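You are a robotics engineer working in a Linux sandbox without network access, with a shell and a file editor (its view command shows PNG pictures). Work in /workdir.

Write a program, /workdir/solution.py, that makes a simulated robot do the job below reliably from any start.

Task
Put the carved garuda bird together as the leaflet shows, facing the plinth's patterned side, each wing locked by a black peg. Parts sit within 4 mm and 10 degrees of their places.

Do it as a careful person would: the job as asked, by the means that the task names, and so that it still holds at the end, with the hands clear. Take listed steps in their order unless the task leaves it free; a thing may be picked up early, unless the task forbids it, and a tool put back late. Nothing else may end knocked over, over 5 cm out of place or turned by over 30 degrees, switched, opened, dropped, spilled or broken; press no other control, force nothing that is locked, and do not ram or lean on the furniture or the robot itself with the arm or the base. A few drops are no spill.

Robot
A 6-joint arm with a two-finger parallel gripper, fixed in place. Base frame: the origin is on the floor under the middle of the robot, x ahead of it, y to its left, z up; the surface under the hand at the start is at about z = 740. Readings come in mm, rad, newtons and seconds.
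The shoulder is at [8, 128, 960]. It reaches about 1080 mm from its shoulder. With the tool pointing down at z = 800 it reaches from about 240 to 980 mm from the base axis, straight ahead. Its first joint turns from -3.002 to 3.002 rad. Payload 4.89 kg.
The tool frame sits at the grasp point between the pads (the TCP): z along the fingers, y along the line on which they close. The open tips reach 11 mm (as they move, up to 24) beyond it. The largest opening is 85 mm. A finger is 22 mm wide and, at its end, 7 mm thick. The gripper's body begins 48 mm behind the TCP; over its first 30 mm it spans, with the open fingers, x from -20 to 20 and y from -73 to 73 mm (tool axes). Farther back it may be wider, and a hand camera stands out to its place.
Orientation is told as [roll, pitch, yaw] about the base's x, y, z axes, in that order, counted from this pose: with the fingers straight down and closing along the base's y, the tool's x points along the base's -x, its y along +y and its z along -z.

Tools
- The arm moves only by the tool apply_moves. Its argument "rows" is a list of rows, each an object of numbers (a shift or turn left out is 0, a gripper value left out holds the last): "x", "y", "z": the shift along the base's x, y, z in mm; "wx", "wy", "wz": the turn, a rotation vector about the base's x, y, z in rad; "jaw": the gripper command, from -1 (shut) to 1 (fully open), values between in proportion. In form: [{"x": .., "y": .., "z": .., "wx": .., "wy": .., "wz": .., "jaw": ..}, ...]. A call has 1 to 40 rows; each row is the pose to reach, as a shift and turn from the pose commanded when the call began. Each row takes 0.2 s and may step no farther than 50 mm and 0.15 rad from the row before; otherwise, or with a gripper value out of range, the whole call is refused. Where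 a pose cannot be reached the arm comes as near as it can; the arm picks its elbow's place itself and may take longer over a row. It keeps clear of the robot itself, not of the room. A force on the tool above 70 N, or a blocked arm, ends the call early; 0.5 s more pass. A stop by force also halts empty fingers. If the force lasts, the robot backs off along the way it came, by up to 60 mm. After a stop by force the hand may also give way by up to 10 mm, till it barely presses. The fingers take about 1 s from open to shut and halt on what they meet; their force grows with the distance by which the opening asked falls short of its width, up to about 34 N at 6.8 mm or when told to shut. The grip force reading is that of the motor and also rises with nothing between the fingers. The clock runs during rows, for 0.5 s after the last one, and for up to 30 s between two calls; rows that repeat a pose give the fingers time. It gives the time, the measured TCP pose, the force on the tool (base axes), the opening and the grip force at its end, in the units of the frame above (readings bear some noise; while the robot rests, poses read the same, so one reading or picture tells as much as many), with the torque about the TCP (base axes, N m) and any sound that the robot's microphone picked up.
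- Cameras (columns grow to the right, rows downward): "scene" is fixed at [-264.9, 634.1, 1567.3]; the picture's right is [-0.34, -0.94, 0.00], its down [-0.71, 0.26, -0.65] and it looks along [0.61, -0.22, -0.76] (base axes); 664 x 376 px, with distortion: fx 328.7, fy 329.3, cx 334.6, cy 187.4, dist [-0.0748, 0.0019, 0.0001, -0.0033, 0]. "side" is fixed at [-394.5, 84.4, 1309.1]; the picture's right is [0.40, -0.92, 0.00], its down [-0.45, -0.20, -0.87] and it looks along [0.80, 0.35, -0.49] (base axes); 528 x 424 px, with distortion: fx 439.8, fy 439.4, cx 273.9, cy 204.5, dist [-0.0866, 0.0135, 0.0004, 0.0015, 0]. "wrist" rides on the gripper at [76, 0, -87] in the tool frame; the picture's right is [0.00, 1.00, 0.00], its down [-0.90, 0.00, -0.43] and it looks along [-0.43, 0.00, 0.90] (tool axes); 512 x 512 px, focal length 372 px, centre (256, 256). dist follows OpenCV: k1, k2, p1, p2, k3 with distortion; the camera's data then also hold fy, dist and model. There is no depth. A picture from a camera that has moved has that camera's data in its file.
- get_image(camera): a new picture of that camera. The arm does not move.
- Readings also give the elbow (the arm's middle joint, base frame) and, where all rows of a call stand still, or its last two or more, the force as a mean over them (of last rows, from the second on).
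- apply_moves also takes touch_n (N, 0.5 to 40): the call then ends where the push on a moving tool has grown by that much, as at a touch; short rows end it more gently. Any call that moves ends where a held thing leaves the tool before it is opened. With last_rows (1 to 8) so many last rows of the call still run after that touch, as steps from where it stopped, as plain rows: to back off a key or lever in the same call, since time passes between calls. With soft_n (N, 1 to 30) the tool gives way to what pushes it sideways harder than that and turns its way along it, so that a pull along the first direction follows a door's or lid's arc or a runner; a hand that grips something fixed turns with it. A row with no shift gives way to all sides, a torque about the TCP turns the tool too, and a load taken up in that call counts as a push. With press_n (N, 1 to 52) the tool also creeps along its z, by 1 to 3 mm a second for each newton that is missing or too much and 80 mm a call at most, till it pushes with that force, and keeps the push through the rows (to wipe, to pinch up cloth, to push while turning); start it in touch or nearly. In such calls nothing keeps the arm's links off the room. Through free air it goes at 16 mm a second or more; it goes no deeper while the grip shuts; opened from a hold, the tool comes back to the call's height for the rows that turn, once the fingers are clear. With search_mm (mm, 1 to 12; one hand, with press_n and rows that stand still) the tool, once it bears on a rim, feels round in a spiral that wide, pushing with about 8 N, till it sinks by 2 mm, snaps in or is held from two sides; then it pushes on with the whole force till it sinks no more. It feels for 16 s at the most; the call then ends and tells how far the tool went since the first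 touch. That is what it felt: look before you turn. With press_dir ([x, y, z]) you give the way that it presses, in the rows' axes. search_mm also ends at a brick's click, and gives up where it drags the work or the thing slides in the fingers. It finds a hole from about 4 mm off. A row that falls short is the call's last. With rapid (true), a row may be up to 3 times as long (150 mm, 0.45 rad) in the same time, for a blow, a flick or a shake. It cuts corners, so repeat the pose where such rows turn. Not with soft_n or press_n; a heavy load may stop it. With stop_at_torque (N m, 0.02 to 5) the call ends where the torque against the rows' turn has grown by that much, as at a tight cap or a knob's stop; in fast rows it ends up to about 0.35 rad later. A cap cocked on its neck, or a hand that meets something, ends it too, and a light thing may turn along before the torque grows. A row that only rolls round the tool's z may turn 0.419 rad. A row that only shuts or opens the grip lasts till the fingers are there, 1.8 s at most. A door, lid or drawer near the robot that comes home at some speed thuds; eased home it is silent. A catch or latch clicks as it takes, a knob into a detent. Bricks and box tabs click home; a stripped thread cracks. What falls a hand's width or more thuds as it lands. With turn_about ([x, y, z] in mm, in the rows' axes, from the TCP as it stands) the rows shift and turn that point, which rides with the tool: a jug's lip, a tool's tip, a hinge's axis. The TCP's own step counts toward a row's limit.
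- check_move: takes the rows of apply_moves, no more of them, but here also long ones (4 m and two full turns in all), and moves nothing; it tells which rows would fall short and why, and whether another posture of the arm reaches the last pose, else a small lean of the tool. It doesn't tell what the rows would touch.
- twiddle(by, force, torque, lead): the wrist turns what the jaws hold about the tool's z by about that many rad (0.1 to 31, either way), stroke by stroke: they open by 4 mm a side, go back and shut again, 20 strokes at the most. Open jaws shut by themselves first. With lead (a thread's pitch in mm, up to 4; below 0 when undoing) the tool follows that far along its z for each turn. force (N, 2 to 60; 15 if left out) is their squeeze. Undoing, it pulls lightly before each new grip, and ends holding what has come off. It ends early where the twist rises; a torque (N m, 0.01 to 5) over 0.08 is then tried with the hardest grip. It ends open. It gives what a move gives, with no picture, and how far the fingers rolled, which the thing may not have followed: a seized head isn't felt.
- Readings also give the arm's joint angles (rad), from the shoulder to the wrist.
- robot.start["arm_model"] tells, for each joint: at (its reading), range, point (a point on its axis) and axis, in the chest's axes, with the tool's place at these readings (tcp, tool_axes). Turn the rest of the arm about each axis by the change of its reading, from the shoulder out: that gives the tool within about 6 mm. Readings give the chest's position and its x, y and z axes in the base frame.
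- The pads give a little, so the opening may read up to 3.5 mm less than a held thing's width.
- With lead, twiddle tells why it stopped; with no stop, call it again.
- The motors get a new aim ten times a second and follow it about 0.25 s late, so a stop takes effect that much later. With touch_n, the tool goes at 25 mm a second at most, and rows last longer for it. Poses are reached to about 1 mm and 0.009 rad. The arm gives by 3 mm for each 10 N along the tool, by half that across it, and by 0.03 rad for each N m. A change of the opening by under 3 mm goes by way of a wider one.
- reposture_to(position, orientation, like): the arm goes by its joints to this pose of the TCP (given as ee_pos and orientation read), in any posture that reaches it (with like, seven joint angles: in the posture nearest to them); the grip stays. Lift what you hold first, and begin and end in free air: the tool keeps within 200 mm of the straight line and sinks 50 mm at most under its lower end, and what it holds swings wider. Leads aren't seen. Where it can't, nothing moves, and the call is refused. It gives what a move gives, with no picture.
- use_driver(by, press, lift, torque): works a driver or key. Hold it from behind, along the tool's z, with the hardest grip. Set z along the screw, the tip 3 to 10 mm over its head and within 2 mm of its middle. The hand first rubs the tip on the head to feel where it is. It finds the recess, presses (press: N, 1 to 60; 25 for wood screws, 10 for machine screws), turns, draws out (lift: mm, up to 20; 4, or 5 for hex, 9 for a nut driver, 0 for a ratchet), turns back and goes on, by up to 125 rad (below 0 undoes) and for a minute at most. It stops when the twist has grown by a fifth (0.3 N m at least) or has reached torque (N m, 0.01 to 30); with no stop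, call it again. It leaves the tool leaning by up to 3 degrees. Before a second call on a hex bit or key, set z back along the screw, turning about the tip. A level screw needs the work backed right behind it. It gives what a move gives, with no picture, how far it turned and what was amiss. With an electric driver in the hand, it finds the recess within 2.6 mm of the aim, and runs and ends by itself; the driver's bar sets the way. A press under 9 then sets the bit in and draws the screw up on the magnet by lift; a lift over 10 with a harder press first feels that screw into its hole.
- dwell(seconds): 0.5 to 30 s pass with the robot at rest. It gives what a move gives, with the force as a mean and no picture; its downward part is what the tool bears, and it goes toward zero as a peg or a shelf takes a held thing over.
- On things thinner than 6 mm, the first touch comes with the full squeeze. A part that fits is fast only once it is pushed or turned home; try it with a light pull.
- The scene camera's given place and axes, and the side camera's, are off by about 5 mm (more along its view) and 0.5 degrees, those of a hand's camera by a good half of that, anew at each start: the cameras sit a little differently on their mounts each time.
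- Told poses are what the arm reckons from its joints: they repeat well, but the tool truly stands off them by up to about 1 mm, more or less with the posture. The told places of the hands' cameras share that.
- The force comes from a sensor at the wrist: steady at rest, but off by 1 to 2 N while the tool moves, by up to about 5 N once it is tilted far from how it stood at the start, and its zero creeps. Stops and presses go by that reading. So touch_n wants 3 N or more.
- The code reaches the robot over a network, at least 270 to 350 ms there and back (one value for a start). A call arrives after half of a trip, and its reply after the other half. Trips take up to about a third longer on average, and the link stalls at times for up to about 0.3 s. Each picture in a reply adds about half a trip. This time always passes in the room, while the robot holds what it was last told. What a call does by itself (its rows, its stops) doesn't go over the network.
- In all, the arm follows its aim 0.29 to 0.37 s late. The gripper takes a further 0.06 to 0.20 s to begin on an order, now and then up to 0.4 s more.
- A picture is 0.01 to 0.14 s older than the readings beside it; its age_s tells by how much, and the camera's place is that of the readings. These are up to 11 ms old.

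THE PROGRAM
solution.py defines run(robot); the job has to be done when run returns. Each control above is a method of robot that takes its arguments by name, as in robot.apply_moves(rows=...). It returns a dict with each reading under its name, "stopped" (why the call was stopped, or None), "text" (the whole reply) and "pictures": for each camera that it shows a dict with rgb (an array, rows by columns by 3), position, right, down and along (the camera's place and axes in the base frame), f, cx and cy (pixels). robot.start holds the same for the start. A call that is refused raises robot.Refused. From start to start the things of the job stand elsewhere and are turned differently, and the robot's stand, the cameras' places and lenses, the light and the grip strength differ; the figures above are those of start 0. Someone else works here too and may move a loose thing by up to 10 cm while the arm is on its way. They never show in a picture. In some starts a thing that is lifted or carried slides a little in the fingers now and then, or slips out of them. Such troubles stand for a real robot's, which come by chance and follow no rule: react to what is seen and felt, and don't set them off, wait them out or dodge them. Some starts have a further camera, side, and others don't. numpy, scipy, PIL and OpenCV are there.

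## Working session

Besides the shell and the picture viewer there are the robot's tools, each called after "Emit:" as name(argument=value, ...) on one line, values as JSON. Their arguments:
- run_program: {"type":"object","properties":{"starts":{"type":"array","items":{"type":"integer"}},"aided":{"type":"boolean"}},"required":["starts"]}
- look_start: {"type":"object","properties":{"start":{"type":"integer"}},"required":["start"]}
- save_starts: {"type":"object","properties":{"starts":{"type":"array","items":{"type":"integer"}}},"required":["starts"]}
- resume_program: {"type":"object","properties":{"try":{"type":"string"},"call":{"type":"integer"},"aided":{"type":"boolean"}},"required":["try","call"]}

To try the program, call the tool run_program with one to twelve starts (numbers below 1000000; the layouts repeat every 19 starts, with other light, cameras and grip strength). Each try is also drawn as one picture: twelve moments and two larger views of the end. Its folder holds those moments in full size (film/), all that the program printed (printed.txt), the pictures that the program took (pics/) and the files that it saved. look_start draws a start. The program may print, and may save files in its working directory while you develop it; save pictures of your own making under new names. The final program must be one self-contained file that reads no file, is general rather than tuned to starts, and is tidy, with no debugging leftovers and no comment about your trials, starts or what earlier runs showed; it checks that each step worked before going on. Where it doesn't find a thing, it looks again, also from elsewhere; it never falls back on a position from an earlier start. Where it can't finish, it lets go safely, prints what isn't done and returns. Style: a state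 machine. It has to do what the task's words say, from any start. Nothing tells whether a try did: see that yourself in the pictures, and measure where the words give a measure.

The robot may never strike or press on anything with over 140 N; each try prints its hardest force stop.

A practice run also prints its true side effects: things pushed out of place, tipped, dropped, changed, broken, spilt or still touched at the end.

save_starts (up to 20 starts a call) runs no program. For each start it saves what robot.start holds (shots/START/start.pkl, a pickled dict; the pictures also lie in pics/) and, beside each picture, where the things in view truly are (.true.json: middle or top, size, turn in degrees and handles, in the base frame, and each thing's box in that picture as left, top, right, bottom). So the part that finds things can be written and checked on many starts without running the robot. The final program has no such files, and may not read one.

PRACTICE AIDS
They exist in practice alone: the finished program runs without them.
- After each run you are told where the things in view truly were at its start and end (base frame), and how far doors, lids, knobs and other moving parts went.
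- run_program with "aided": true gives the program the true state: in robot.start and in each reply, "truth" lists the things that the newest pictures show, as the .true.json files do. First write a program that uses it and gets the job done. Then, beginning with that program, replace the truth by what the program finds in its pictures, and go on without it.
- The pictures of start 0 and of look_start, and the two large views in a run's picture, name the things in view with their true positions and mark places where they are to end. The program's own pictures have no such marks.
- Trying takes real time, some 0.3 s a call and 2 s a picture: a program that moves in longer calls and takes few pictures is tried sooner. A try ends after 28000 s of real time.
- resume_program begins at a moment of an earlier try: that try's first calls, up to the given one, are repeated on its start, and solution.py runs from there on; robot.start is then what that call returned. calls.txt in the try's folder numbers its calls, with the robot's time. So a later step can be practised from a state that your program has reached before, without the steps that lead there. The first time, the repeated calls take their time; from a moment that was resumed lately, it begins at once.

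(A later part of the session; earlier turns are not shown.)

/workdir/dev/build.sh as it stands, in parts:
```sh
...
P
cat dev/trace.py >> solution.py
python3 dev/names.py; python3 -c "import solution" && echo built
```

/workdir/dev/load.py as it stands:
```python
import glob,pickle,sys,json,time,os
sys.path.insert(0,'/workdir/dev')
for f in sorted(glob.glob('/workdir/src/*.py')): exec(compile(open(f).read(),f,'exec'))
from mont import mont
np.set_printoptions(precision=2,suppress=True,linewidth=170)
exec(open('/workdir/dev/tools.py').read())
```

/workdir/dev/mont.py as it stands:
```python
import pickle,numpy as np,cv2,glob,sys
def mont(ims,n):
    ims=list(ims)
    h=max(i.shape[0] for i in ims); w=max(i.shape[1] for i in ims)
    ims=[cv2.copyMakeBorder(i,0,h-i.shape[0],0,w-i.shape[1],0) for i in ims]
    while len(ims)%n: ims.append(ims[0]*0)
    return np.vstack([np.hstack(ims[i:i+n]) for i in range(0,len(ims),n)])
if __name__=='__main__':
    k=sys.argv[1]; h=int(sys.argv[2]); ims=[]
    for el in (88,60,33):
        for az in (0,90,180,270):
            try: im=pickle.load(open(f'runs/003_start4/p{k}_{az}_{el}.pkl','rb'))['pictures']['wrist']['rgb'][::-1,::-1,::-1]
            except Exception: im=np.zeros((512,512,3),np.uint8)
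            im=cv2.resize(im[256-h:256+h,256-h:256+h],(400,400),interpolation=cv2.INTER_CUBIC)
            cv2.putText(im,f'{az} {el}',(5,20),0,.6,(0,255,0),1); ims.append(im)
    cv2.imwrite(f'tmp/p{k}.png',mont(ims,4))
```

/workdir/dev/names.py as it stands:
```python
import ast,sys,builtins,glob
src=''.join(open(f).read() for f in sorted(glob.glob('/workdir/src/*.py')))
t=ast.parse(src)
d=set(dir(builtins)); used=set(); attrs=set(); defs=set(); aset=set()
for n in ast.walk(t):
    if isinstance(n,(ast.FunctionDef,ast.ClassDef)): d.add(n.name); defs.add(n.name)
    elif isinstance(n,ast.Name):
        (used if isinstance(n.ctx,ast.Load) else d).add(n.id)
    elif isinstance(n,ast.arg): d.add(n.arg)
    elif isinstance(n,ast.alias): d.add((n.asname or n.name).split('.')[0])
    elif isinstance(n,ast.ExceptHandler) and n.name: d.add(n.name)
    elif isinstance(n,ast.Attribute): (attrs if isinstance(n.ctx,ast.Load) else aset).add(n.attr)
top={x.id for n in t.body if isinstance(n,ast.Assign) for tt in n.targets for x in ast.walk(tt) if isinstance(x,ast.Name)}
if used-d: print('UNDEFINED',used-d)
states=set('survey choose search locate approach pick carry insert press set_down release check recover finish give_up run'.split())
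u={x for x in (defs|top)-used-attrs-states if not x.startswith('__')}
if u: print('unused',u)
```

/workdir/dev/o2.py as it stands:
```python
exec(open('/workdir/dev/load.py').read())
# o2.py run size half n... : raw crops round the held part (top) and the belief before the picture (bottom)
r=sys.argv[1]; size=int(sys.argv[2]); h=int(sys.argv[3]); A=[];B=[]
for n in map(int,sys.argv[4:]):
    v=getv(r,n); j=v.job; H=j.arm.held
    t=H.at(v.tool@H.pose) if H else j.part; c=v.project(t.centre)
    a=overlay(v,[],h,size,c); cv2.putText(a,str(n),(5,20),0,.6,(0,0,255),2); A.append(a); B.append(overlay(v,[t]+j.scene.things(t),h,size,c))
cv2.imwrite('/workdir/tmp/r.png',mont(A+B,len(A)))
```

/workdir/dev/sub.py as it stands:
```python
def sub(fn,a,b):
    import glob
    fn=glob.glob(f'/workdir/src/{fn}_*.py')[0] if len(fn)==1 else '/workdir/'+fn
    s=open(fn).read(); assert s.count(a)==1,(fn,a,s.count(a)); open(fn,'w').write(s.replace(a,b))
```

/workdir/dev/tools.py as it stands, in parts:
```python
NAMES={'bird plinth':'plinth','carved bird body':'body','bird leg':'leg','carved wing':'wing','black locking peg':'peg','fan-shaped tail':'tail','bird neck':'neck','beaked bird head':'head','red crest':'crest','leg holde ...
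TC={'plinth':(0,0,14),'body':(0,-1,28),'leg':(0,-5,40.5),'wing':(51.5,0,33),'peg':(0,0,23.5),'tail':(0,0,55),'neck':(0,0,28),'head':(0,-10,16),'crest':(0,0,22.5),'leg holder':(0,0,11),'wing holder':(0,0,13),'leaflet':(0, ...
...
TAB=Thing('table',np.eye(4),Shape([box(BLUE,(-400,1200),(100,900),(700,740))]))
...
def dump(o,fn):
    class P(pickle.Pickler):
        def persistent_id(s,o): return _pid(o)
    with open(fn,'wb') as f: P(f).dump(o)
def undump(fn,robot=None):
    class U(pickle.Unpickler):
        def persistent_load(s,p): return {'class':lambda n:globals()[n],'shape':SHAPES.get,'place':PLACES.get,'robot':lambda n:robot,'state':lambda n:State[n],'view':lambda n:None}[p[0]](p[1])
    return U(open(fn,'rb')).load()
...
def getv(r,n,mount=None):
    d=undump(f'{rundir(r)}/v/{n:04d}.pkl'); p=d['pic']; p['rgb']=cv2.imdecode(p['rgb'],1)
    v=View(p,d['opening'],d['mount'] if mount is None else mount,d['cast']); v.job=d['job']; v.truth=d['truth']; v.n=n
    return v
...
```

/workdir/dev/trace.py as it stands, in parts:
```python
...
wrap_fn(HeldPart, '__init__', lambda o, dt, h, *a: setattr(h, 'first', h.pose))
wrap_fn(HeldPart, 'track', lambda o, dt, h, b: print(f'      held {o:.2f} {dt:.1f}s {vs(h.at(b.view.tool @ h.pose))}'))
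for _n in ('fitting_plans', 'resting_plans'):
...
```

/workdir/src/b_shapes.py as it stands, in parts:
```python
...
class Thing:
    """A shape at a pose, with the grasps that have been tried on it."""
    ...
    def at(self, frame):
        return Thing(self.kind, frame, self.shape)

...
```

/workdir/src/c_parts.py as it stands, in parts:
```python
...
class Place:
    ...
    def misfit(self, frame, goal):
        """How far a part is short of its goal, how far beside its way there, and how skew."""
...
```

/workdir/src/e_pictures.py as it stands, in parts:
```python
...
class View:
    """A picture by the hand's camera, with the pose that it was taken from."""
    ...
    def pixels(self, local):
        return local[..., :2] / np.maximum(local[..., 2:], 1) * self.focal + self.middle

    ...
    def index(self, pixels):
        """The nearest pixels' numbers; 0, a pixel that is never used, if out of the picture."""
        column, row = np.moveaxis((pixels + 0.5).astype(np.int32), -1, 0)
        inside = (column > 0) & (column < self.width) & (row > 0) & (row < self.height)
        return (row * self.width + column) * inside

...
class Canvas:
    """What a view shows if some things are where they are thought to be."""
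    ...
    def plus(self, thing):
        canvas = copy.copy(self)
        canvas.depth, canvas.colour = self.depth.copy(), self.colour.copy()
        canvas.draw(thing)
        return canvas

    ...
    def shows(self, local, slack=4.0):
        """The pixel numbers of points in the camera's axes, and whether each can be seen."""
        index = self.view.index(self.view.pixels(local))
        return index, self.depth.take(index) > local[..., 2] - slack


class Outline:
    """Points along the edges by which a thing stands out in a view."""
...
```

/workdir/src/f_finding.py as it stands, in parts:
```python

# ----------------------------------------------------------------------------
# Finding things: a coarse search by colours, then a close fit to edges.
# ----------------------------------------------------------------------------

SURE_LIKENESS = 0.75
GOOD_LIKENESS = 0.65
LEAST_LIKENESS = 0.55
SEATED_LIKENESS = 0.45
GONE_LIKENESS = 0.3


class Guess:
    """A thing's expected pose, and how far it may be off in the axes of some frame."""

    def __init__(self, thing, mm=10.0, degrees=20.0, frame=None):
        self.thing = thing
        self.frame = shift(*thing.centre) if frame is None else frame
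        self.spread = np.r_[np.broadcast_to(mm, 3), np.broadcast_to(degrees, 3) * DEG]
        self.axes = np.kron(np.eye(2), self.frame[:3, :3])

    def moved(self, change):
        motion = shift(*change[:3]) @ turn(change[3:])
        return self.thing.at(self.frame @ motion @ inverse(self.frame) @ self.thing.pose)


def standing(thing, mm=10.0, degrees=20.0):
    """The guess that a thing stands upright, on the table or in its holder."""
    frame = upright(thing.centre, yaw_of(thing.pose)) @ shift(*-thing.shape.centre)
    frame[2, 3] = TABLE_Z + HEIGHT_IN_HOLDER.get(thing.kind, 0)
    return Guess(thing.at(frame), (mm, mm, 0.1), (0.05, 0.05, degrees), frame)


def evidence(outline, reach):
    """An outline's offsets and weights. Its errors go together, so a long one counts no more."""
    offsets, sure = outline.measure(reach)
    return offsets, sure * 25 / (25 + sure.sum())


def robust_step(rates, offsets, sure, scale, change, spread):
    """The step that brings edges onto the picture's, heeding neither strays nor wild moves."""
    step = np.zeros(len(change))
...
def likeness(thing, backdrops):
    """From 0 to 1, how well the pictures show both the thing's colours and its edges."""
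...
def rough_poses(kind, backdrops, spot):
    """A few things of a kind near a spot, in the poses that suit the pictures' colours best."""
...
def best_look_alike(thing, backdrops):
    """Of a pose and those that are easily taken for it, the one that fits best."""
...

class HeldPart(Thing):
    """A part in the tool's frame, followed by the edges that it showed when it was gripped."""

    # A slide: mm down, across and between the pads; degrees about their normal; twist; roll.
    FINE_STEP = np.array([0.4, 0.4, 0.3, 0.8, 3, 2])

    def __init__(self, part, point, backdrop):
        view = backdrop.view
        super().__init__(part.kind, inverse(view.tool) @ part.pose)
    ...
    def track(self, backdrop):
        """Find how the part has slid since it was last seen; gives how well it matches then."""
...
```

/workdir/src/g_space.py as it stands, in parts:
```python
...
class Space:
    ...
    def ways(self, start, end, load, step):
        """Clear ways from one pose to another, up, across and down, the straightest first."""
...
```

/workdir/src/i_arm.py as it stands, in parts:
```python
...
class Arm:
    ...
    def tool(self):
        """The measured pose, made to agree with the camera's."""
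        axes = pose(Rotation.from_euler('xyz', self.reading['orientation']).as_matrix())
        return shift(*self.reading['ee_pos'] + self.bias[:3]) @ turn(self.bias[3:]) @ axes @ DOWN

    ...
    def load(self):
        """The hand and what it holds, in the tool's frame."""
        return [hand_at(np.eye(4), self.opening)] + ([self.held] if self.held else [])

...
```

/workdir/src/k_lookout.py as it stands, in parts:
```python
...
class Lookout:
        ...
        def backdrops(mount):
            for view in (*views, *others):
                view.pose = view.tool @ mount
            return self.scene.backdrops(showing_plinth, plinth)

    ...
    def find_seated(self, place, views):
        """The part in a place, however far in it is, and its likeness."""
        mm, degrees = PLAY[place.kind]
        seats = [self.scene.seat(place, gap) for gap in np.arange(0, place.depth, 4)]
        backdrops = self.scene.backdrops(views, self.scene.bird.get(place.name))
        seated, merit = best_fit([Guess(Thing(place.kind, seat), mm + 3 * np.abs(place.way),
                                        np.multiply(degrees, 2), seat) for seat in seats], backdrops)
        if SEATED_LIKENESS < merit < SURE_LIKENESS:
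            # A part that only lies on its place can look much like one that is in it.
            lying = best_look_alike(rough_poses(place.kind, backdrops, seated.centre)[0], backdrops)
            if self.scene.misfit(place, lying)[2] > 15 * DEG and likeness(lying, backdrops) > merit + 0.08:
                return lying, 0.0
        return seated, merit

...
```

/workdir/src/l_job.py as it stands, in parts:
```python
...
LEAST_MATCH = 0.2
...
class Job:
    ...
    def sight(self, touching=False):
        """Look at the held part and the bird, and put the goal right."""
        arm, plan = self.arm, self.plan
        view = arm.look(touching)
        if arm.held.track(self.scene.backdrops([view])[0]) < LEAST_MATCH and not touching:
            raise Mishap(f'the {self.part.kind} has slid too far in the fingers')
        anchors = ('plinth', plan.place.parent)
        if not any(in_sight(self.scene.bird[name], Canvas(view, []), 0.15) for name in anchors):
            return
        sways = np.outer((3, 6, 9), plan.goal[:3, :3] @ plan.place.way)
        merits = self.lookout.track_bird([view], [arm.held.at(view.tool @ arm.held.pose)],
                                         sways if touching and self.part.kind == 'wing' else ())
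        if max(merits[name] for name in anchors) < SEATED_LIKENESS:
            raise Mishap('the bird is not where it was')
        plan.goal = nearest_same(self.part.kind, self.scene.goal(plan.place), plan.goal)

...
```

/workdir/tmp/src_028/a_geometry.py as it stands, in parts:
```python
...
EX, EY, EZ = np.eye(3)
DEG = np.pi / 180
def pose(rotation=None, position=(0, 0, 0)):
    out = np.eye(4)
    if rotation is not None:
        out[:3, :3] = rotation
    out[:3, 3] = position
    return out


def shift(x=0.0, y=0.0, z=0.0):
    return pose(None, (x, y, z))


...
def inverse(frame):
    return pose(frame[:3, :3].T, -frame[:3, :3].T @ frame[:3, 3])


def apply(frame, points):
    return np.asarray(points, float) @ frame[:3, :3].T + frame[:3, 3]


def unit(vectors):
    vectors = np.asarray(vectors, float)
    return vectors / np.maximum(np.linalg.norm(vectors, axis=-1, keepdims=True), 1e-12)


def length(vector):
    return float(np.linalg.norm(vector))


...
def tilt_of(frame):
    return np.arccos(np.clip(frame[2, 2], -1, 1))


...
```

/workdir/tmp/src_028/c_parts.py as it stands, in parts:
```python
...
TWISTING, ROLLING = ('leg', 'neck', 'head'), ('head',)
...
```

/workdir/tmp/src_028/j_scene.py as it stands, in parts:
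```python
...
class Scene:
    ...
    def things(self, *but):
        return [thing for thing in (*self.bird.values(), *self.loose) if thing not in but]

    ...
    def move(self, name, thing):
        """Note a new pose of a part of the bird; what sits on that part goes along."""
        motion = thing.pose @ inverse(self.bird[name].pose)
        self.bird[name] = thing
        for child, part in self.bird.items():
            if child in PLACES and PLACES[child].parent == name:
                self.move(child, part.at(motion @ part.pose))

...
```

```bash
cd /workdir && python3 - <<'E'
exec(open('/workdir/dev/sub.py').read())
sub('k','''            lying = best_look_alike(rough_poses(place.kind, backdrops, seated.centre)[0], backdrops)
            if self.scene.misfit(place, lying)[2] > 15 * DEG and likeness(lying, backdrops) > merit + 0.08:
                return lying, 0.0
''','''            for start in (seated, rough_poses(place.kind, backdrops, seated.centre)[0]):
                lying = best_look_alike(start, backdrops)
                if (self.scene.misfit(place, lying)[2] > 15 * DEG
                        and likeness(lying, backdrops) > merit + 0.08):
                    return lying, 0.0
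''')
E
cat > dev/t24.py <<'E'
exec(open('/workdir/dev/load.py').read())
# replay the tracker through all recorded holds: t24.py kinds...
import re
cv2.setNumThreads(1); kinds=sys.argv[1:]; E=collections.defaultdict(list)
for f in sorted(glob.glob('runs/*/log.txt')):
    r=f.split('/')[1]; H=None
    for l in open(f):
        if l.startswith('== PICK'): H=None; k=0
        m=re.match(r'\s+#(\d+) look',l)
        if m: n=int(m[1])
        m=re.match(r'\s+held (\S+) \S+ (\w+)',l)
        if m and m[2] in kinds and k<7:
            v=getv(r,n); j=v.job; H=H or j.arm.held; k+=1
            if not v.truth: continue
            mer=H.track(j.scene.backdrops([v])[0]); t=H.at(v.tool@H.pose); cc=apply(t.pose,TC[t.kind])
            T=[x for x in v.truth if NAMES.get(x['name'])==t.kind]
            if not T: continue
            T=min(T,key=lambda x:length(cc-x['centre'])); pl=j.plan.place
            if not pl: continue
            ins=pl.misfit(t.pose,j.plan.goal)[0]<pl.depth-3
            e=(abs(tilt_of(t.pose)/DEG-T['tilt']),length(cc-T['centre']),mer); E[t.kind,bool(ins)].append(e)
            if e[0]>3 or e[1]>2.6: print(r,n,t.kind,'in' if ins else 'out',np.round(e,2),'true tilt',T['tilt'])
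for k,v in sorted(E.items()): v=np.array(v); print(k,len(v),v.mean(0),'low merits',np.sort(v[:,2])[:5])
E
time python3 dev/t24.py peg leg body wing tail neck head crest
```

```text
028_start0 306 wing out [3.76 1.01 0.48] true tilt 3
028_start0 418 wing out [0.16 2.61 0.58] true tilt 0
028_start1 438 peg in [3.19 2.11 0.43] true tilt 2
028_start1 676 crest out [0.46 2.95 0.79] true tilt 0
028_start10 94 leg out [2.36 3.36 0.81] true tilt 0
028_start10 96 leg out [1.82 2.72 0.79] true tilt 2
028_start10 98 leg out [1.65 3.36 0.85] true tilt 2
028_start10 100 leg out [1.61 3.46 0.83] true tilt 2
028_start10 102 leg out [1.67 3.38 0.85] true tilt 2
028_start10 104 leg out [2.72 3.51 0.8 ] true tilt 3
028_start10 106 leg in [2.29 3.81 0.74] true tilt 3
028_start13 313 peg in [9.3  2.44 0.53] true tilt 0
028_start13 424 peg in [8.31 3.48 0.51] true tilt 0
028_start13 546 neck out [1.58 3.08 0.66] true tilt 0
028_start13 548 neck out [0.92 3.06 0.65] true tilt 2
028_start13 550 neck out [4.   5.56 0.48] true tilt 6
028_start13 552 neck out [1.05 2.9  0.5 ] true tilt 6
028_start13 554 neck out [5.   4.71 0.48] true tilt 6
028_start13 556 neck out [6.19 3.57 0.47] true tilt 7
028_start13 558 neck out [6.53 3.74 0.47] true tilt 7
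028_start13 615 neck out [1.2  3.19 0.71] true tilt 1
028_start13 617 neck out [0.17 3.77 0.72] true tilt 1
028_start13 619 neck out [0.88 3.35 0.67] true tilt 0
028_start13 621 neck out [0.51 4.3  0.7 ] true tilt 1
028_start13 623 neck out [0.32 4.21 0.66] true tilt 0
028_start13 625 neck out [0.33 3.49 0.68] true tilt 0
028_start13 627 neck out [0.68 4.21 0.67] true tilt 2
028_start18 374 peg in [3.82 1.41 0.52] true tilt 0
028_start3 161 wing out [0.05 2.72 0.84] true tilt 4
028_start3 163 wing out [0.01 2.79 0.87] true tilt 1
028_start3 167 wing in [3.92 3.1  0.53] true tilt 0
028_start3 195 wing out [4.93 4.19 0.94] true tilt 5
028_start3 197 wing out [4.91 4.09 0.97] true tilt 5
028_start3 464 neck out [3.34 1.57 0.74] true tilt 4
031_start39 474 crest out [6.78 1.02 0.51] true tilt 0
031_start40 232 wing in [1.17 2.6  0.57] true tilt 1
031_start41 492 crest in [10.57 13.87  0.62] true tilt 1
031_start41 494 crest in [11.45 12.76  0.41] true tilt 12
031_start42 383 peg in [3.9  1.7  0.45] true tilt 0
031_start43 620 crest out [5.66 1.22 0.73] true tilt 2
031_start44 236 wing in [5.02 3.51 0.65] true tilt 0
031_start44 330 peg in [4.59 1.83 0.75] true tilt 0
031_start46 272 wing in [0.67 2.99 0.59] true tilt 1
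031_start46 303 wing out [0.8  2.75 1.06] true tilt 1
031_start46 307 wing in [1.88 4.18 0.54] true tilt 1
031_start48 303 peg in [12.19  3.28  0.61] true tilt 0
031_start48 305 peg out [10.98  3.04  0.73] true tilt 0
031_start48 307 peg out [11.84  2.94  0.73] true tilt 12
031_start48 309 peg out [11.86  3.13  0.73] true tilt 12
031_start48 311 peg out [12.84  3.86  0.71] true tilt 13
('body', False) 46 [0.22 1.35 1.33] low merits [0.93 0.93 1.14 1.15 1.19]
('body', True) 23 [0.19 1.29 1.36] low merits [0.99 1.   1.22 1.24 1.27]
('crest', False) 39 [0.9  1.14 0.69] low merits [0.51 0.51 0.54 0.55 0.55]
('crest', True) 18 [1.88 2.45 0.64] low merits [0.41 0.49 0.55 0.57 0.58]
('head', False) 40 [0.62 0.91 0.87] low merits [0.63 0.68 0.69 0.71 0.73]
('head', True) 21 [0.6  0.98 0.81] low merits [0.59 0.66 0.71 0.71 0.71]
('leg', False) 100 [0.37 1.13 0.97] low merits [0.33 0.35 0.68 0.72 0.73]
('leg', True) 51 [0.37 1.09 0.92] low merits [0.25 0.25 0.29 0.29 0.72]
('neck', False) 52 [1.06 1.8  0.91] low merits [0.47 0.47 0.48 0.48 0.5 ]
('neck', True) 17 [0.49 0.89 1.01] low merits [0.62 0.67 0.71 0.93 0.95]
('peg', False) 80 [1.3  1.14 0.82] low merits [0.59 0.6  0.6  0.61 0.62]
('peg', True) 38 [1.99 1.4  0.68] low merits [0.36 0.43 0.45 0.49 0.51]
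('tail', False) 32 [0.33 1.04 0.56] low merits [0.33 0.39 0.39 0.39 0.44]
('tail', True) 17 [0.43 1.15 0.5 ] low merits [0.3  0.32 0.36 0.4  0.41]
('wing', False) 90 [0.62 1.73 0.99] low merits [0.48 0.56 0.58 0.58 0.59]
('wing', True) 84 [0.63 1.79 0.77] low merits [0.43 0.44 0.47 0.47 0.5 ]
real	4m54.979s
user	7m1.639s
sys	0m1.606s
```

```bash
cd /workdir && W=165 dev/lg 031_start41 476 496 "^==|SEATED|^[A-Z_]+:|sight|held|move|lean|Error|locate|  head" | cut -c1-165| head -50;  python3 dev/o2.py 031_start41 260 75 484 488 490 492 494 500
```

```text
 #478 move 10 [-16.3 15.7 -4.1] j9.0 tNone -> [376.0, 448.0, 831.1] F[1.2, -0.4, -0.6] w85.1 
 like 0.79 [locate] crest [391.8 432.5 773.5] yaw 170.4 tilt 0.0 | err [-0.2 0.5 0.5] tyaw -9 ttilt 0
 like 0.79 [locate] crest [391.8 432.5 773.5] yaw -9.7 tilt 0.0 | err [-0.2 0.5 0.5] tyaw -9 ttilt 0
 like 0.79 [locate] crest [391.8 432.5 773.5] yaw -9.7 tilt 0.0 | err [-0.2 0.5 0.5] tyaw -9 ttilt 0
== APPROACH crest #479 clock 895.3 cpu 128 real 824
 crest w7 open 31/23 lift 25 cost 0.3 short 0 tcp [ 4.05 0. 43.1 ] z [-0.26 0. -0.97] y [ 0. -1. 0.] lean 15/15
 #481 move 1 [0. 0. 0.] j-0.3 tNone -> [376.1, 448.1, 831.2] F[1.4, -0.3, -1.0] w31.1 
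 #482 move 10 [ 0.5 -13.5 6.4] j9.0 tNone -> [376.2, 434.8, 837.6] F[0.3, -0.7, -0.3] w31.1 
== PICK crest #482 clock 902.8 cpu 129 real 828
 #484 move 12 [ 11.4 -1.9 -43.5] j9.0 t6 -> [387.4, 432.9, 793.9] F[0.8, -0.8, -0.7] w31.1 
 #485 move 1 [0. 0. 0.] j-1.0 tNone -> [387.4, 432.9, 793.9] F[1.2, -0.6, -0.4] w7.3 
== CARRY crest #486 clock 908.4 cpu 129 real 832
 #487 move 6 [ 0. 0. 25.] j9.0 tNone -> [388.1, 433.1, 818.9] F[0.7, -0.4, -0.8] w7.3 
 #489 move 22 [194.1 10. 187.1] j9.0 tNone -> [581.7, 442.6, 1006.0] F[0.0, -0.9, -0.2] w7.3 
== INSERT crest #489 clock 917.1 cpu 130 real 837
 held 0.58 0.2s crest [581.8 448. 985.3] yaw -93.2 tilt 0.8 | err [-1.2 1. 0.3] tyaw 87 ttilt 0
 sight 0.8s out 25.4 gap 36.4 tipoff [ 0.22 0.26 36.44] ang 1.1 inhand [0.05 0. 0.19] [-0. -0.8 -0. ]
 head [580.8 438.5 921.4] yaw -3.9 tilt 0.2 | err [-1.2 0.5 -0.6] tyaw -4 ttilt 0
 #491 move 5 [ -0.3 0.8 -19.4] j9.0 t10 -> [581.3, 443.4, 986.5] F[0.4, -0.8, 0.1] w7.3 
 held 0.62 0.1s crest [581.7 449.8 952.2] yaw -93.6 tilt 11.6 | err [ -0.3 1.8 -13.8] tyaw 87 ttilt 1
 sight 0.7s out -7.1 gap 3.9 tipoff [-5.46 -0.1 3.93] ang 11.5 inhand [ 3.35 -0.22 13.28] [ -0. -12.2 -0. ]
 head [581. 438.7 921.4] yaw -3.9 tilt 0.0 | err [-1. 0.7 -0.6] tyaw -4 ttilt 0
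 #493 move 11 [ 0.3 5.9 -5.1] j9.0 t5 -> [582.0, 449.6, 981.3] F[0.0, -0.9, 0.3] w7.3 
 held 0.41 0.2s crest [581.8 449.1 947.3] yaw -93.7 tilt 0.6 | err [ -0.2 -0.9 -12.7] tyaw 87 ttilt 12
 sight 0.9s out -12.4 gap -1.4 tipoff [-0.15 -0.17 -1.4 ] ang 0.8 inhand [ 3.19 0.07 12.58] [ -0. -11.6 -0. ]
 head [581.1 438.6 921.4] yaw -3.9 tilt 0.5 | err [-0.9 0.6 -0.6] tyaw -4 ttilt 0
== PRESS crest #494 clock 924.6 cpu 132 real 850
== RELEASE crest #494 clock 924.6 cpu 132 real 850
 #495 move 1 [0. 0. 0.] j-0.5 tNone -> [582.1, 449.6, 981.4] F[0.7, -0.6, 0.3] w22.7 
 #496 move 9 [-0.2 -2.2 44.9] j9.0 tNone -> [582.0, 446.9, 1026.1] F[0.1, -1.2, -0.3] w22.7 
== CHECK crest #496 clock 930.1 cpu 132 real 852Traceback (most recent call last):
  File "/workdir/dev/o2.py", line 5, in <module>
    v=getv(r,n); j=v.job; H=j.arm.held
  File "<string>", line 71, in getv
  File "<string>", line 66, in undump
FileNotFoundError: [Errno 2] No such file or directory: '/workdir/runs/031_start41/v/0484.pkl'
```

View /workdir/tmp/r.png

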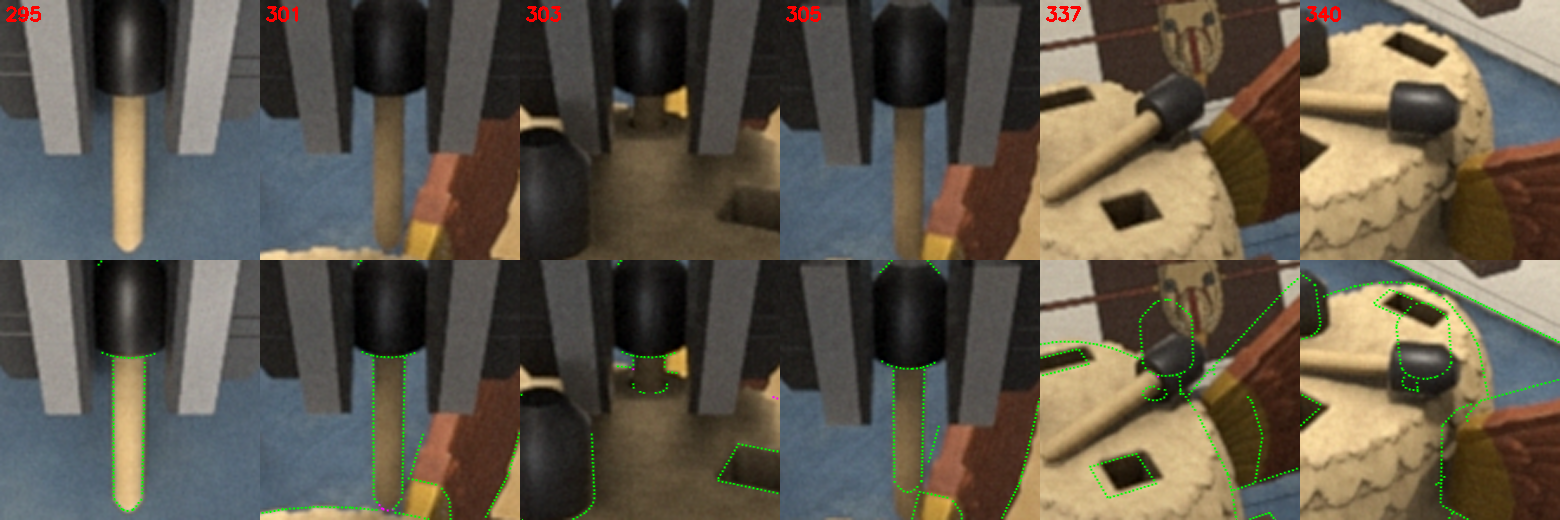

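```bash
cd /workdir && rm tmp/r.png; python3 dev/o2.py 031_start41 340 75 486 490 492 494
```

```text
(no output)
```

View /workdir/tmp/r.png

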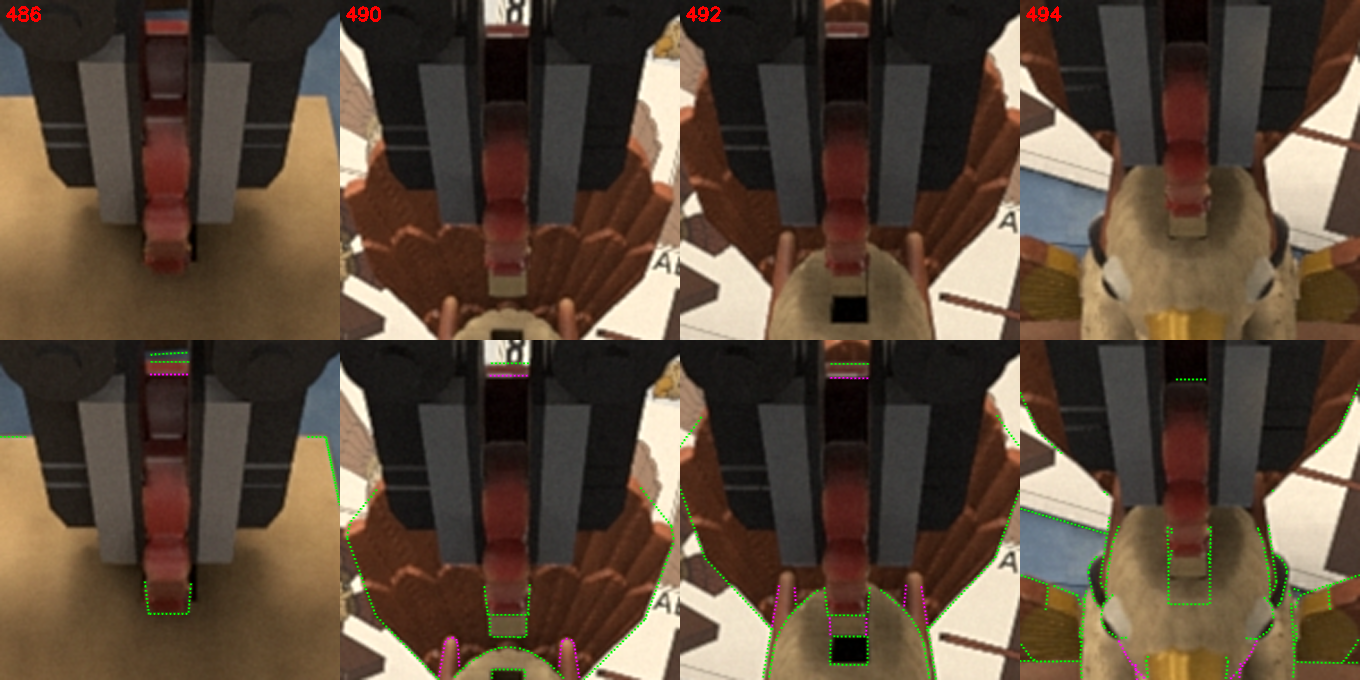

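```bash
cd /workdir && python3 - <<'E'
s=open('src/f_finding.py').read()
i=s.index('class HeldPart(Thing):')
s=s[:i]+'''# ----------------------------------------------------------------------------
# Following a part that may slide in the fingers.
# ----------------------------------------------------------------------------

# A slide: mm down, across and between the pads; degrees about their normal; twist; roll.
SLIDE_SPREAD = np.array([6, 6, 2, 10, 10, 10])
FINE_SLIDES = np.array(list(itertools.product((0, -1, 1), repeat=6))) * (0.4, 0.4, 0.3, 0.8, 3, 2)
FLAT_SLIDES = np.array(list(itertools.product(np.arange(-1.8, 13, 0.6), np.arange(-4, 4.1, 0.8), [0],
                                              np.arange(-24, 24.1, 1.2), [0], [0])))
SKEW_SLIDES = np.array(list(itertools.product([0], [0], (-0.8, 0, 0.8), [0],
                                              range(-18, 19, 3), range(-18, 19, 3))))


class SlideSearch:
    """Finds the slide that brings some edges of a held part onto those of a picture."""

    def __init__(self, held, edges, view, grain):
        self.held, self.view, self.grain = held, view, grain
        self.camera = inverse(view.pose) @ view.tool
        down, axis = -unit((held.up + view.tool[2, :3]) * (1, 0, 1)), held.pose[:3, 2]
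        self.ways = np.array([down, np.cross(EY, down), EY])
        self.spins = np.array([axis, np.cross(EY, axis)]) * DEG
        self.swing = 0.1 + abs(held.up @ self.ways[1])
        self.free = np.array([1, 1, 1, 1, held.kind in TWISTING, held.kind in ROLLING])
        self.points = (apply(held.pose, edges[:, :3]) - held.pinch).astype(np.float32)
        self.wanted = (edges[:, 3:] / np.linalg.norm(edges[:, 3:], axis=1).sum()).astype(np.float32)

    def motions(self, slides):
        turns = (Rotation.from_rotvec(slides[:, 3:4] * DEG * EY)
                 * Rotation.from_rotvec(slides[:, 4:] @ self.spins))
        return turns.as_matrix(), self.held.pinch + slides[:, :3] @ self.ways

    def pose_after(self, slide):
        (rotation,), (position,) = self.motions(slide[None])
        return pose(rotation, position) @ shift(*-self.held.pinch) @ self.held.pose

    def merits(self, slides):
        rotations, positions = self.motions(slides)
        turns = (np.swapaxes(rotations, 1, 2) @ self.camera[:3, :3].T).astype(np.float32)
        local = self.points @ turns + apply(self.camera, positions)[:, None].astype(np.float32)
        found = cv2.remap(self.grain, self.view.pixels(local).astype(np.float32), None, cv2.INTER_LINEAR)
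        oddness = (np.linalg.norm(slides / SLIDE_SPREAD, axis=1)
                   + (slides[:, 1] / (0.5 + self.swing * np.abs(slides[:, 0]))) ** 2)
        if self.held.kind == 'peg':
            # A change of light makes the thin peg look smaller or larger, as one of distance does.
            distance = length(apply(self.camera, self.points[::20].mean(0) + self.held.pinch))
            oddness += 2 * np.abs(np.linalg.norm(local[:, ::20].mean(1), axis=1) - distance)
        return found.reshape(len(slides), -1) @ self.wanted.ravel() - 0.02 * oddness

    def best_among(self, slides):
        slides = np.unique(np.array(slides) * self.free, axis=0)
        batches = np.array_split(slides, 1 + len(slides) // 200)
        return slides[np.concatenate([self.merits(batch) for batch in batches]).argmax()]

    def best(self):
        """The part's pose after the best slide, and how well the edges match then."""
        flat = FLAT_SLIDES[np.abs(FLAT_SLIDES[:, 1]) < 0.7 + self.swing * np.abs(FLAT_SLIDES[:, 0])]
        orders = [(flat, SKEW_SLIDES, flat), (SKEW_SLIDES, flat, SKEW_SLIDES)]
        found = []
        for sweeps in orders if self.held.kind in TWISTING else [(flat,)]:
            best = np.zeros(6)
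            for steps in sweeps:
                best = self.best_among(best * ~steps.any(0) + steps)
            for size in (1, 1, 0.5, 0.5, 0.25, 0.25):
                best = self.best_among(best + FINE_SLIDES * size)
            found.append(best)
        best = self.best_among(found)
        return self.pose_after(best), self.merits(best[None])[0]


class HeldPart(Thing):
    """A part in the tool's frame, followed by its edges: rows of a point on it and the grain there."""

    def __init__(self, part, point, backdrop):
        view = backdrop.view
        super().__init__(part.kind, inverse(view.tool) @ part.pose)
        self.pinch, self.up = apply(self.pose, point), view.tool[2, :3]
        self.first_edges = np.vstack([self.edges_seen(backdrop), self.edges_known(backdrop)])
        self.last_edges, self.grains = None, []

    def edges_seen(self, backdrop):
        """The clearest edges that a picture shows on the part."""
        view = backdrop.view
        depth, grain = backdrop.plus(self.at(view.tool @ self.pose)).depth, view.grain()
        depth[depth >= backdrop.depth] = 1e4
        depth = np.where(depth < 1e4, depth, cv2.erode(depth, None))
        clearness = np.linalg.norm(grain, axis=-1) * (depth < 1e4)
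        rows, columns = np.nonzero(clearness > 0.4)
        best = np.argsort((0.7 * grain[..., 0] - clearness)[rows, columns])[:900]
        rows, columns = rows[best], columns[best]
        rays = np.c_[(np.c_[columns, rows] - view.middle) / view.focal, np.ones(len(rows))]
        points = apply(inverse(view.tool @ self.pose) @ view.pose, rays * depth[rows, columns, None])
        return np.c_[points, grain[rows, columns]]

    def edges_known(self, backdrop):
        """The shape's own outline, which stands in for what a holder hides."""
        view = backdrop.view
        outline = Outline(self.at(view.tool @ self.pose), Canvas(view, []), 2.0)
        x, y = outline.normals.T
        weights = np.where(backdrop.shows(view.local(outline.points), 1.0)[1], 1.5, 6.0)
        return np.c_[apply(inverse(view.tool @ self.pose), outline.points),
                     (x * x - y * y) * weights, 2 * x * y * weights]

    def match(self, edges, backdrop, grain):
        """The pose that suits those of some edges that are in sight, and how well."""
        view = backdrop.view
        edges = edges[backdrop.shows(view.local(apply(view.tool @ self.pose, edges[:, :3])), 1.0)[1]]
        # Edges that run along the fingers tell little of a slide.
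        edges[:, 3:] *= 0.65 - 0.35 * unit(edges[:, 3:])[:, :1]
        return SlideSearch(self, edges, view, grain).best() if len(edges) >= 30 else (self.pose, 0.0)

    def track(self, backdrop, touching=False):
        """Find how the part has slid since it was last seen; gives how well it matches then."""
        view, edges = backdrop.view, self.first_edges
        if self.last_edges is not None:
            moved, match = self.match(self.last_edges, backdrop, view.grain())
            if np.abs(apply(moved - self.pose, self.shape.vertices)).max() > 0.8:
                edges, self.grains = np.vstack([edges, self.last_edges]), []
            elif touching:
                return match
        # While the part sits still, its edges add up from picture to picture; others do not.
        self.grains.append(view.grain())
        self.pose, match = self.match(edges, backdrop, np.mean(self.grains, axis=0))
        self.up, self.last_edges = view.tool[2, :3], self.edges_seen(backdrop)
        return match
'''
open('src/f_finding.py','w').write(s)
exec(open('/workdir/dev/sub.py').read())
sub('l',"arm.held.track(self.scene.backdrops([view])[0]) < LEAST_MATCH","arm.held.track(self.scene.backdrops([view])[0], touching) < LEAST_MATCH")
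sub('dev/trace.py',"lambda o, dt, h, b: print","lambda o, dt, h, b, *a: print")
E
cat > dev/mk24.py <<'E'
exec(open('/workdir/dev/load.py').read())
# cache the recorded holds in holds/
import re
os.makedirs('holds',exist_ok=True)
def pack(r,n):
    d=undump(f'runs/{r}/v/{n:04d}.pkl',None); j=d['job']
    return dict(n=n,pic=d['pic'],opening=d['opening'],mount=d['mount'],truth=d['truth'],things=[(t.kind,t.pose) for t in j.scene.things()],goal=j.plan.goal),j
for f in sorted(glob.glob('runs/*/log.txt')):
    r=f.split('/')[1]; S=None; touch=False
    if glob.glob(f'holds/{r}_*'): continue
    for l in list(open(f))+['== PICK']:
        if l.startswith('== '):
            st=l.split()[1]
            if st in('PICK','RECOVER'):
                if S and S['views']: pickle.dump(S,open(f"holds/{r}_{S['views'][0]['n']}_{S['kind']}.pkl",'wb'))
                S=dict(r=r,views=[]) if st=='PICK' else None
        m=re.match(r'\s+#(\d+) look',l)
        if m:
            n=int(m[1])
            if st=='PICK': n0=n
        m=re.match(r'\s+#(\d+) move.* t(\S+) ->',l)
        if m: touch=st=='PRESS' or m[2]=='5'
        m=re.match(r'\s+held (\S+) \S+ (\w+)',l)
        if m and S and st!='SET_DOWN' and len(S['views'])<7:
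            v,j=pack(r,n); v['touch']=touch
            if not S['views']: S.update(kind=m[2],pick=pack(r,n0)[0],pose=j.arm.held.pose,point=j.plan.grasp.point,place=j.plan.place.name)
            S['views'].append(v)
E
cat > dev/t24.py <<'E'
exec(open('/workdir/dev/load.py').read())
# replay the tracker through all cached holds: t24.py kinds...
cv2.setNumThreads(1); E=collections.defaultdict(list); colour_maps=lambda *a:None
exec(os.environ.get('X',''))
def bd(d):
    p=dict(d['pic']); p['rgb']=cv2.imdecode(p['rgb'],1); v=View(p,d['opening'],d['mount'],0)
    return Canvas(v,[TAB]+[Thing(*t) for t in d['things'] if length(t[1][:3,3]-v.tool[:3,3])<220])
for f in sorted(sum((glob.glob(f'holds/*{k}*.pkl') for k in sys.argv[1:]),[])):
    S=pickle.load(open(f,'rb')); b=bd(S['pick']); H=HeldPart(Thing(S['kind'],b.view.tool@S['pose']),S['point'],b); out=[]; bad=0
    for d in S['views']:
        b=bd(d); mer=H.track(b,d['touch']); t=H.at(b.view.tool@H.pose); cc=apply(t.pose,TC[t.kind])
        T=[x for x in d['truth'] or [] if NAMES.get(x['name'])==t.kind]
        if not T: continue
        T=min(T,key=lambda x:length(cc-x['centre']))
        e=(abs(tilt_of(t.pose)/DEG-T['tilt']),length(cc-T['centre']),mer); E[t.kind,d['touch']].append(e)
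        out.append(f"{'T' if d['touch'] else ''}{e[0]:.0f}°{e[1]:.1f}({T['tilt']})"); bad|=e[0]>3 or e[1]>2.7
    if bad: print(f[6:-4],*out)
for k,v in sorted(E.items()): v=np.array(v); print(k,len(v),v.mean(0),'low merits',np.sort(v[:,2])[:5])
E
time python3 dev/mk24.py; du -sh holds; cat > dev/t24 <<'E'
#!/bin/bash
cd /workdir; export OMP_NUM_THREADS=1 OPENBLAS_NUM_THREADS=1
python3 dev/t24.py peg wing tail crest body > /tmp/o1 & python3 dev/t24.py leg neck head > /tmp/o2; wait; cat /tmp/o1 /tmp/o2
E
chmod +x dev/t24; time dev/t24
```

```text
346M	holds
028_start0_306_wing 4°1.0(3)
028_start1_434_peg 0°1.6(2) 3°1.1(4) T1°1.5(2)
028_start1_674_crest 0°1.8(1) 0°2.9(0) T0°2.1(1) 1°2.0(2) T0°2.2(1)
028_start3_161_wing 0°2.7(4) 0°2.8(1) T0°2.3(0) T0°2.9(0)
028_start3_195_wing 5°4.2(5) 5°4.1(5) T5°4.4(5) T1°4.6(2)
031_start39_474_crest 7°1.0(0) 0°0.9(7) T0°0.3(0)
031_start46_266_wing 1°2.5(1) 1°2.1(1) T1°2.0(1) T1°3.0(1)
031_start46_301_wing 1°2.4(4) 1°2.7(1) T1°2.5(1) T1°2.6(1)
('body', False) 45 [0.22 1.33 1.33] low merits [0.93 0.93 1.14 1.14 1.2 ]
('body', True) 24 [0.19 1.33 1.6 ] low merits [1.33 1.38 1.43 1.43 1.44]
('crest', False) 36 [0.71 1.15 0.69] low merits [0.49 0.51 0.55 0.55 0.55]
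('crest', True) 21 [0.72 1.07 1.08] low merits [0.63 0.79 0.82 0.86 0.89]
('peg', False) 78 [0.77 1.01 0.82] low merits [0.59 0.59 0.62 0.62 0.62]
('peg', True) 40 [0.74 1.09 0.98] low merits [0.68 0.78 0.81 0.81 0.84]
('tail', False) 32 [0.32 1.03 0.56] low merits [0.37 0.39 0.39 0.4  0.44]
('tail', True) 17 [0.34 1.15 0.68] low merits [0.24 0.46 0.51 0.51 0.52]
('wing', False) 90 [0.62 1.73 0.98] low merits [0.48 0.56 0.58 0.58 0.59]
('wing', True) 84 [0.52 1.76 0.99] low merits [0.55 0.58 0.59 0.6  0.62]
028_start10_94_leg 2°3.4(0) 2°2.8(2) T2°3.6(2) 2°3.6(2) T2°3.5(2) 3°3.7(3) T2°3.5(3)
028_start13_546_neck 2°3.1(0) 2°2.9(2) T2°4.2(6) 1°3.2(6) T5°5.1(6) 6°4.1(7) T7°4.6(7)
028_start13_615_neck 1°3.2(1) 1°3.7(1) T0°3.5(0) 0°4.4(1) T0°4.3(0) 0°3.5(0) T2°4.5(2)
028_start3_460_neck 0°1.6(0) 1°1.5(0) T3°1.7(4) 3°1.1(4) T4°1.7(4) 3°1.0(3) T2°1.2(3)
('head', False) 37 [0.64 0.91 0.86] low merits [0.66 0.69 0.7  0.71 0.74]
('head', True) 24 [0.62 0.97 1.13] low merits [0.75 0.91 0.98 1.   1.04]
('leg', False) 98 [0.34 1.09 0.98] low merits [0.33 0.34 0.68 0.72 0.73]
('leg', True) 53 [0.37 1.12 1.27] low merits [0.45 0.83 0.84 0.85 1.  ]
('neck', False) 44 [0.76 1.48 0.96] low merits [0.46 0.5  0.66 0.66 0.69]
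('neck', True) 25 [1.12 1.77 1.25] low merits [0.71 0.71 0.89 1.14 1.15]
real	0m2.914s
user	0m1.021s
sys	0m1.481s

real	2m58.750s
user	4m42.010s
sys	0m0.900s
```

```bash
cd /workdir && ls && wc -l src/* && df -h . | tail -1 && ls runs | head -50 && cat dev/build.sh
```

```text
dev
holds
old
pics
runs
scenes
shots
solution.py
src
start0
tmp
    92 src/a_geometry.py
   186 src/b_shapes.py
   175 src/c_parts.py
   100 src/d_kinematics.py
   238 src/e_pictures.py
   373 src/f_finding.py
   165 src/g_space.py
   288 src/h_grasps.py
   131 src/i_arm.py
   181 src/j_scene.py
   238 src/k_lookout.py
   335 src/l_job.py
  2502 total
/dev/vda        252G   24G   58G  30% /
028_start0
028_start1
028_start10
028_start11
028_start13
028_start14
028_start16
028_start18
028_start2
028_start3
028_start6
028_start8
031_start38
031_start39
031_start40
031_start41
031_start42
031_start43
031_start44
031_start45
031_start46
031_start47
031_start48
031_start49
#!/bin/bash
# usage: build.sh [STOP expr] [resume pickle]
cd /workdir
cat src/*.py > solution.py
python3 - "$1" "$2" >> solution.py <<'P'
import sys
print(f'\nSTOP = {sys.argv[1] or "False"!r}\nRESUME = {sys.argv[2] and "/workdir/"+sys.argv[2]!r}')
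import os
print(f'DROPS = dict({os.environ.get("DROPS","")})')
P
cat dev/trace.py >> solution.py
python3 dev/names.py; python3 -c "import solution" && echo built
```

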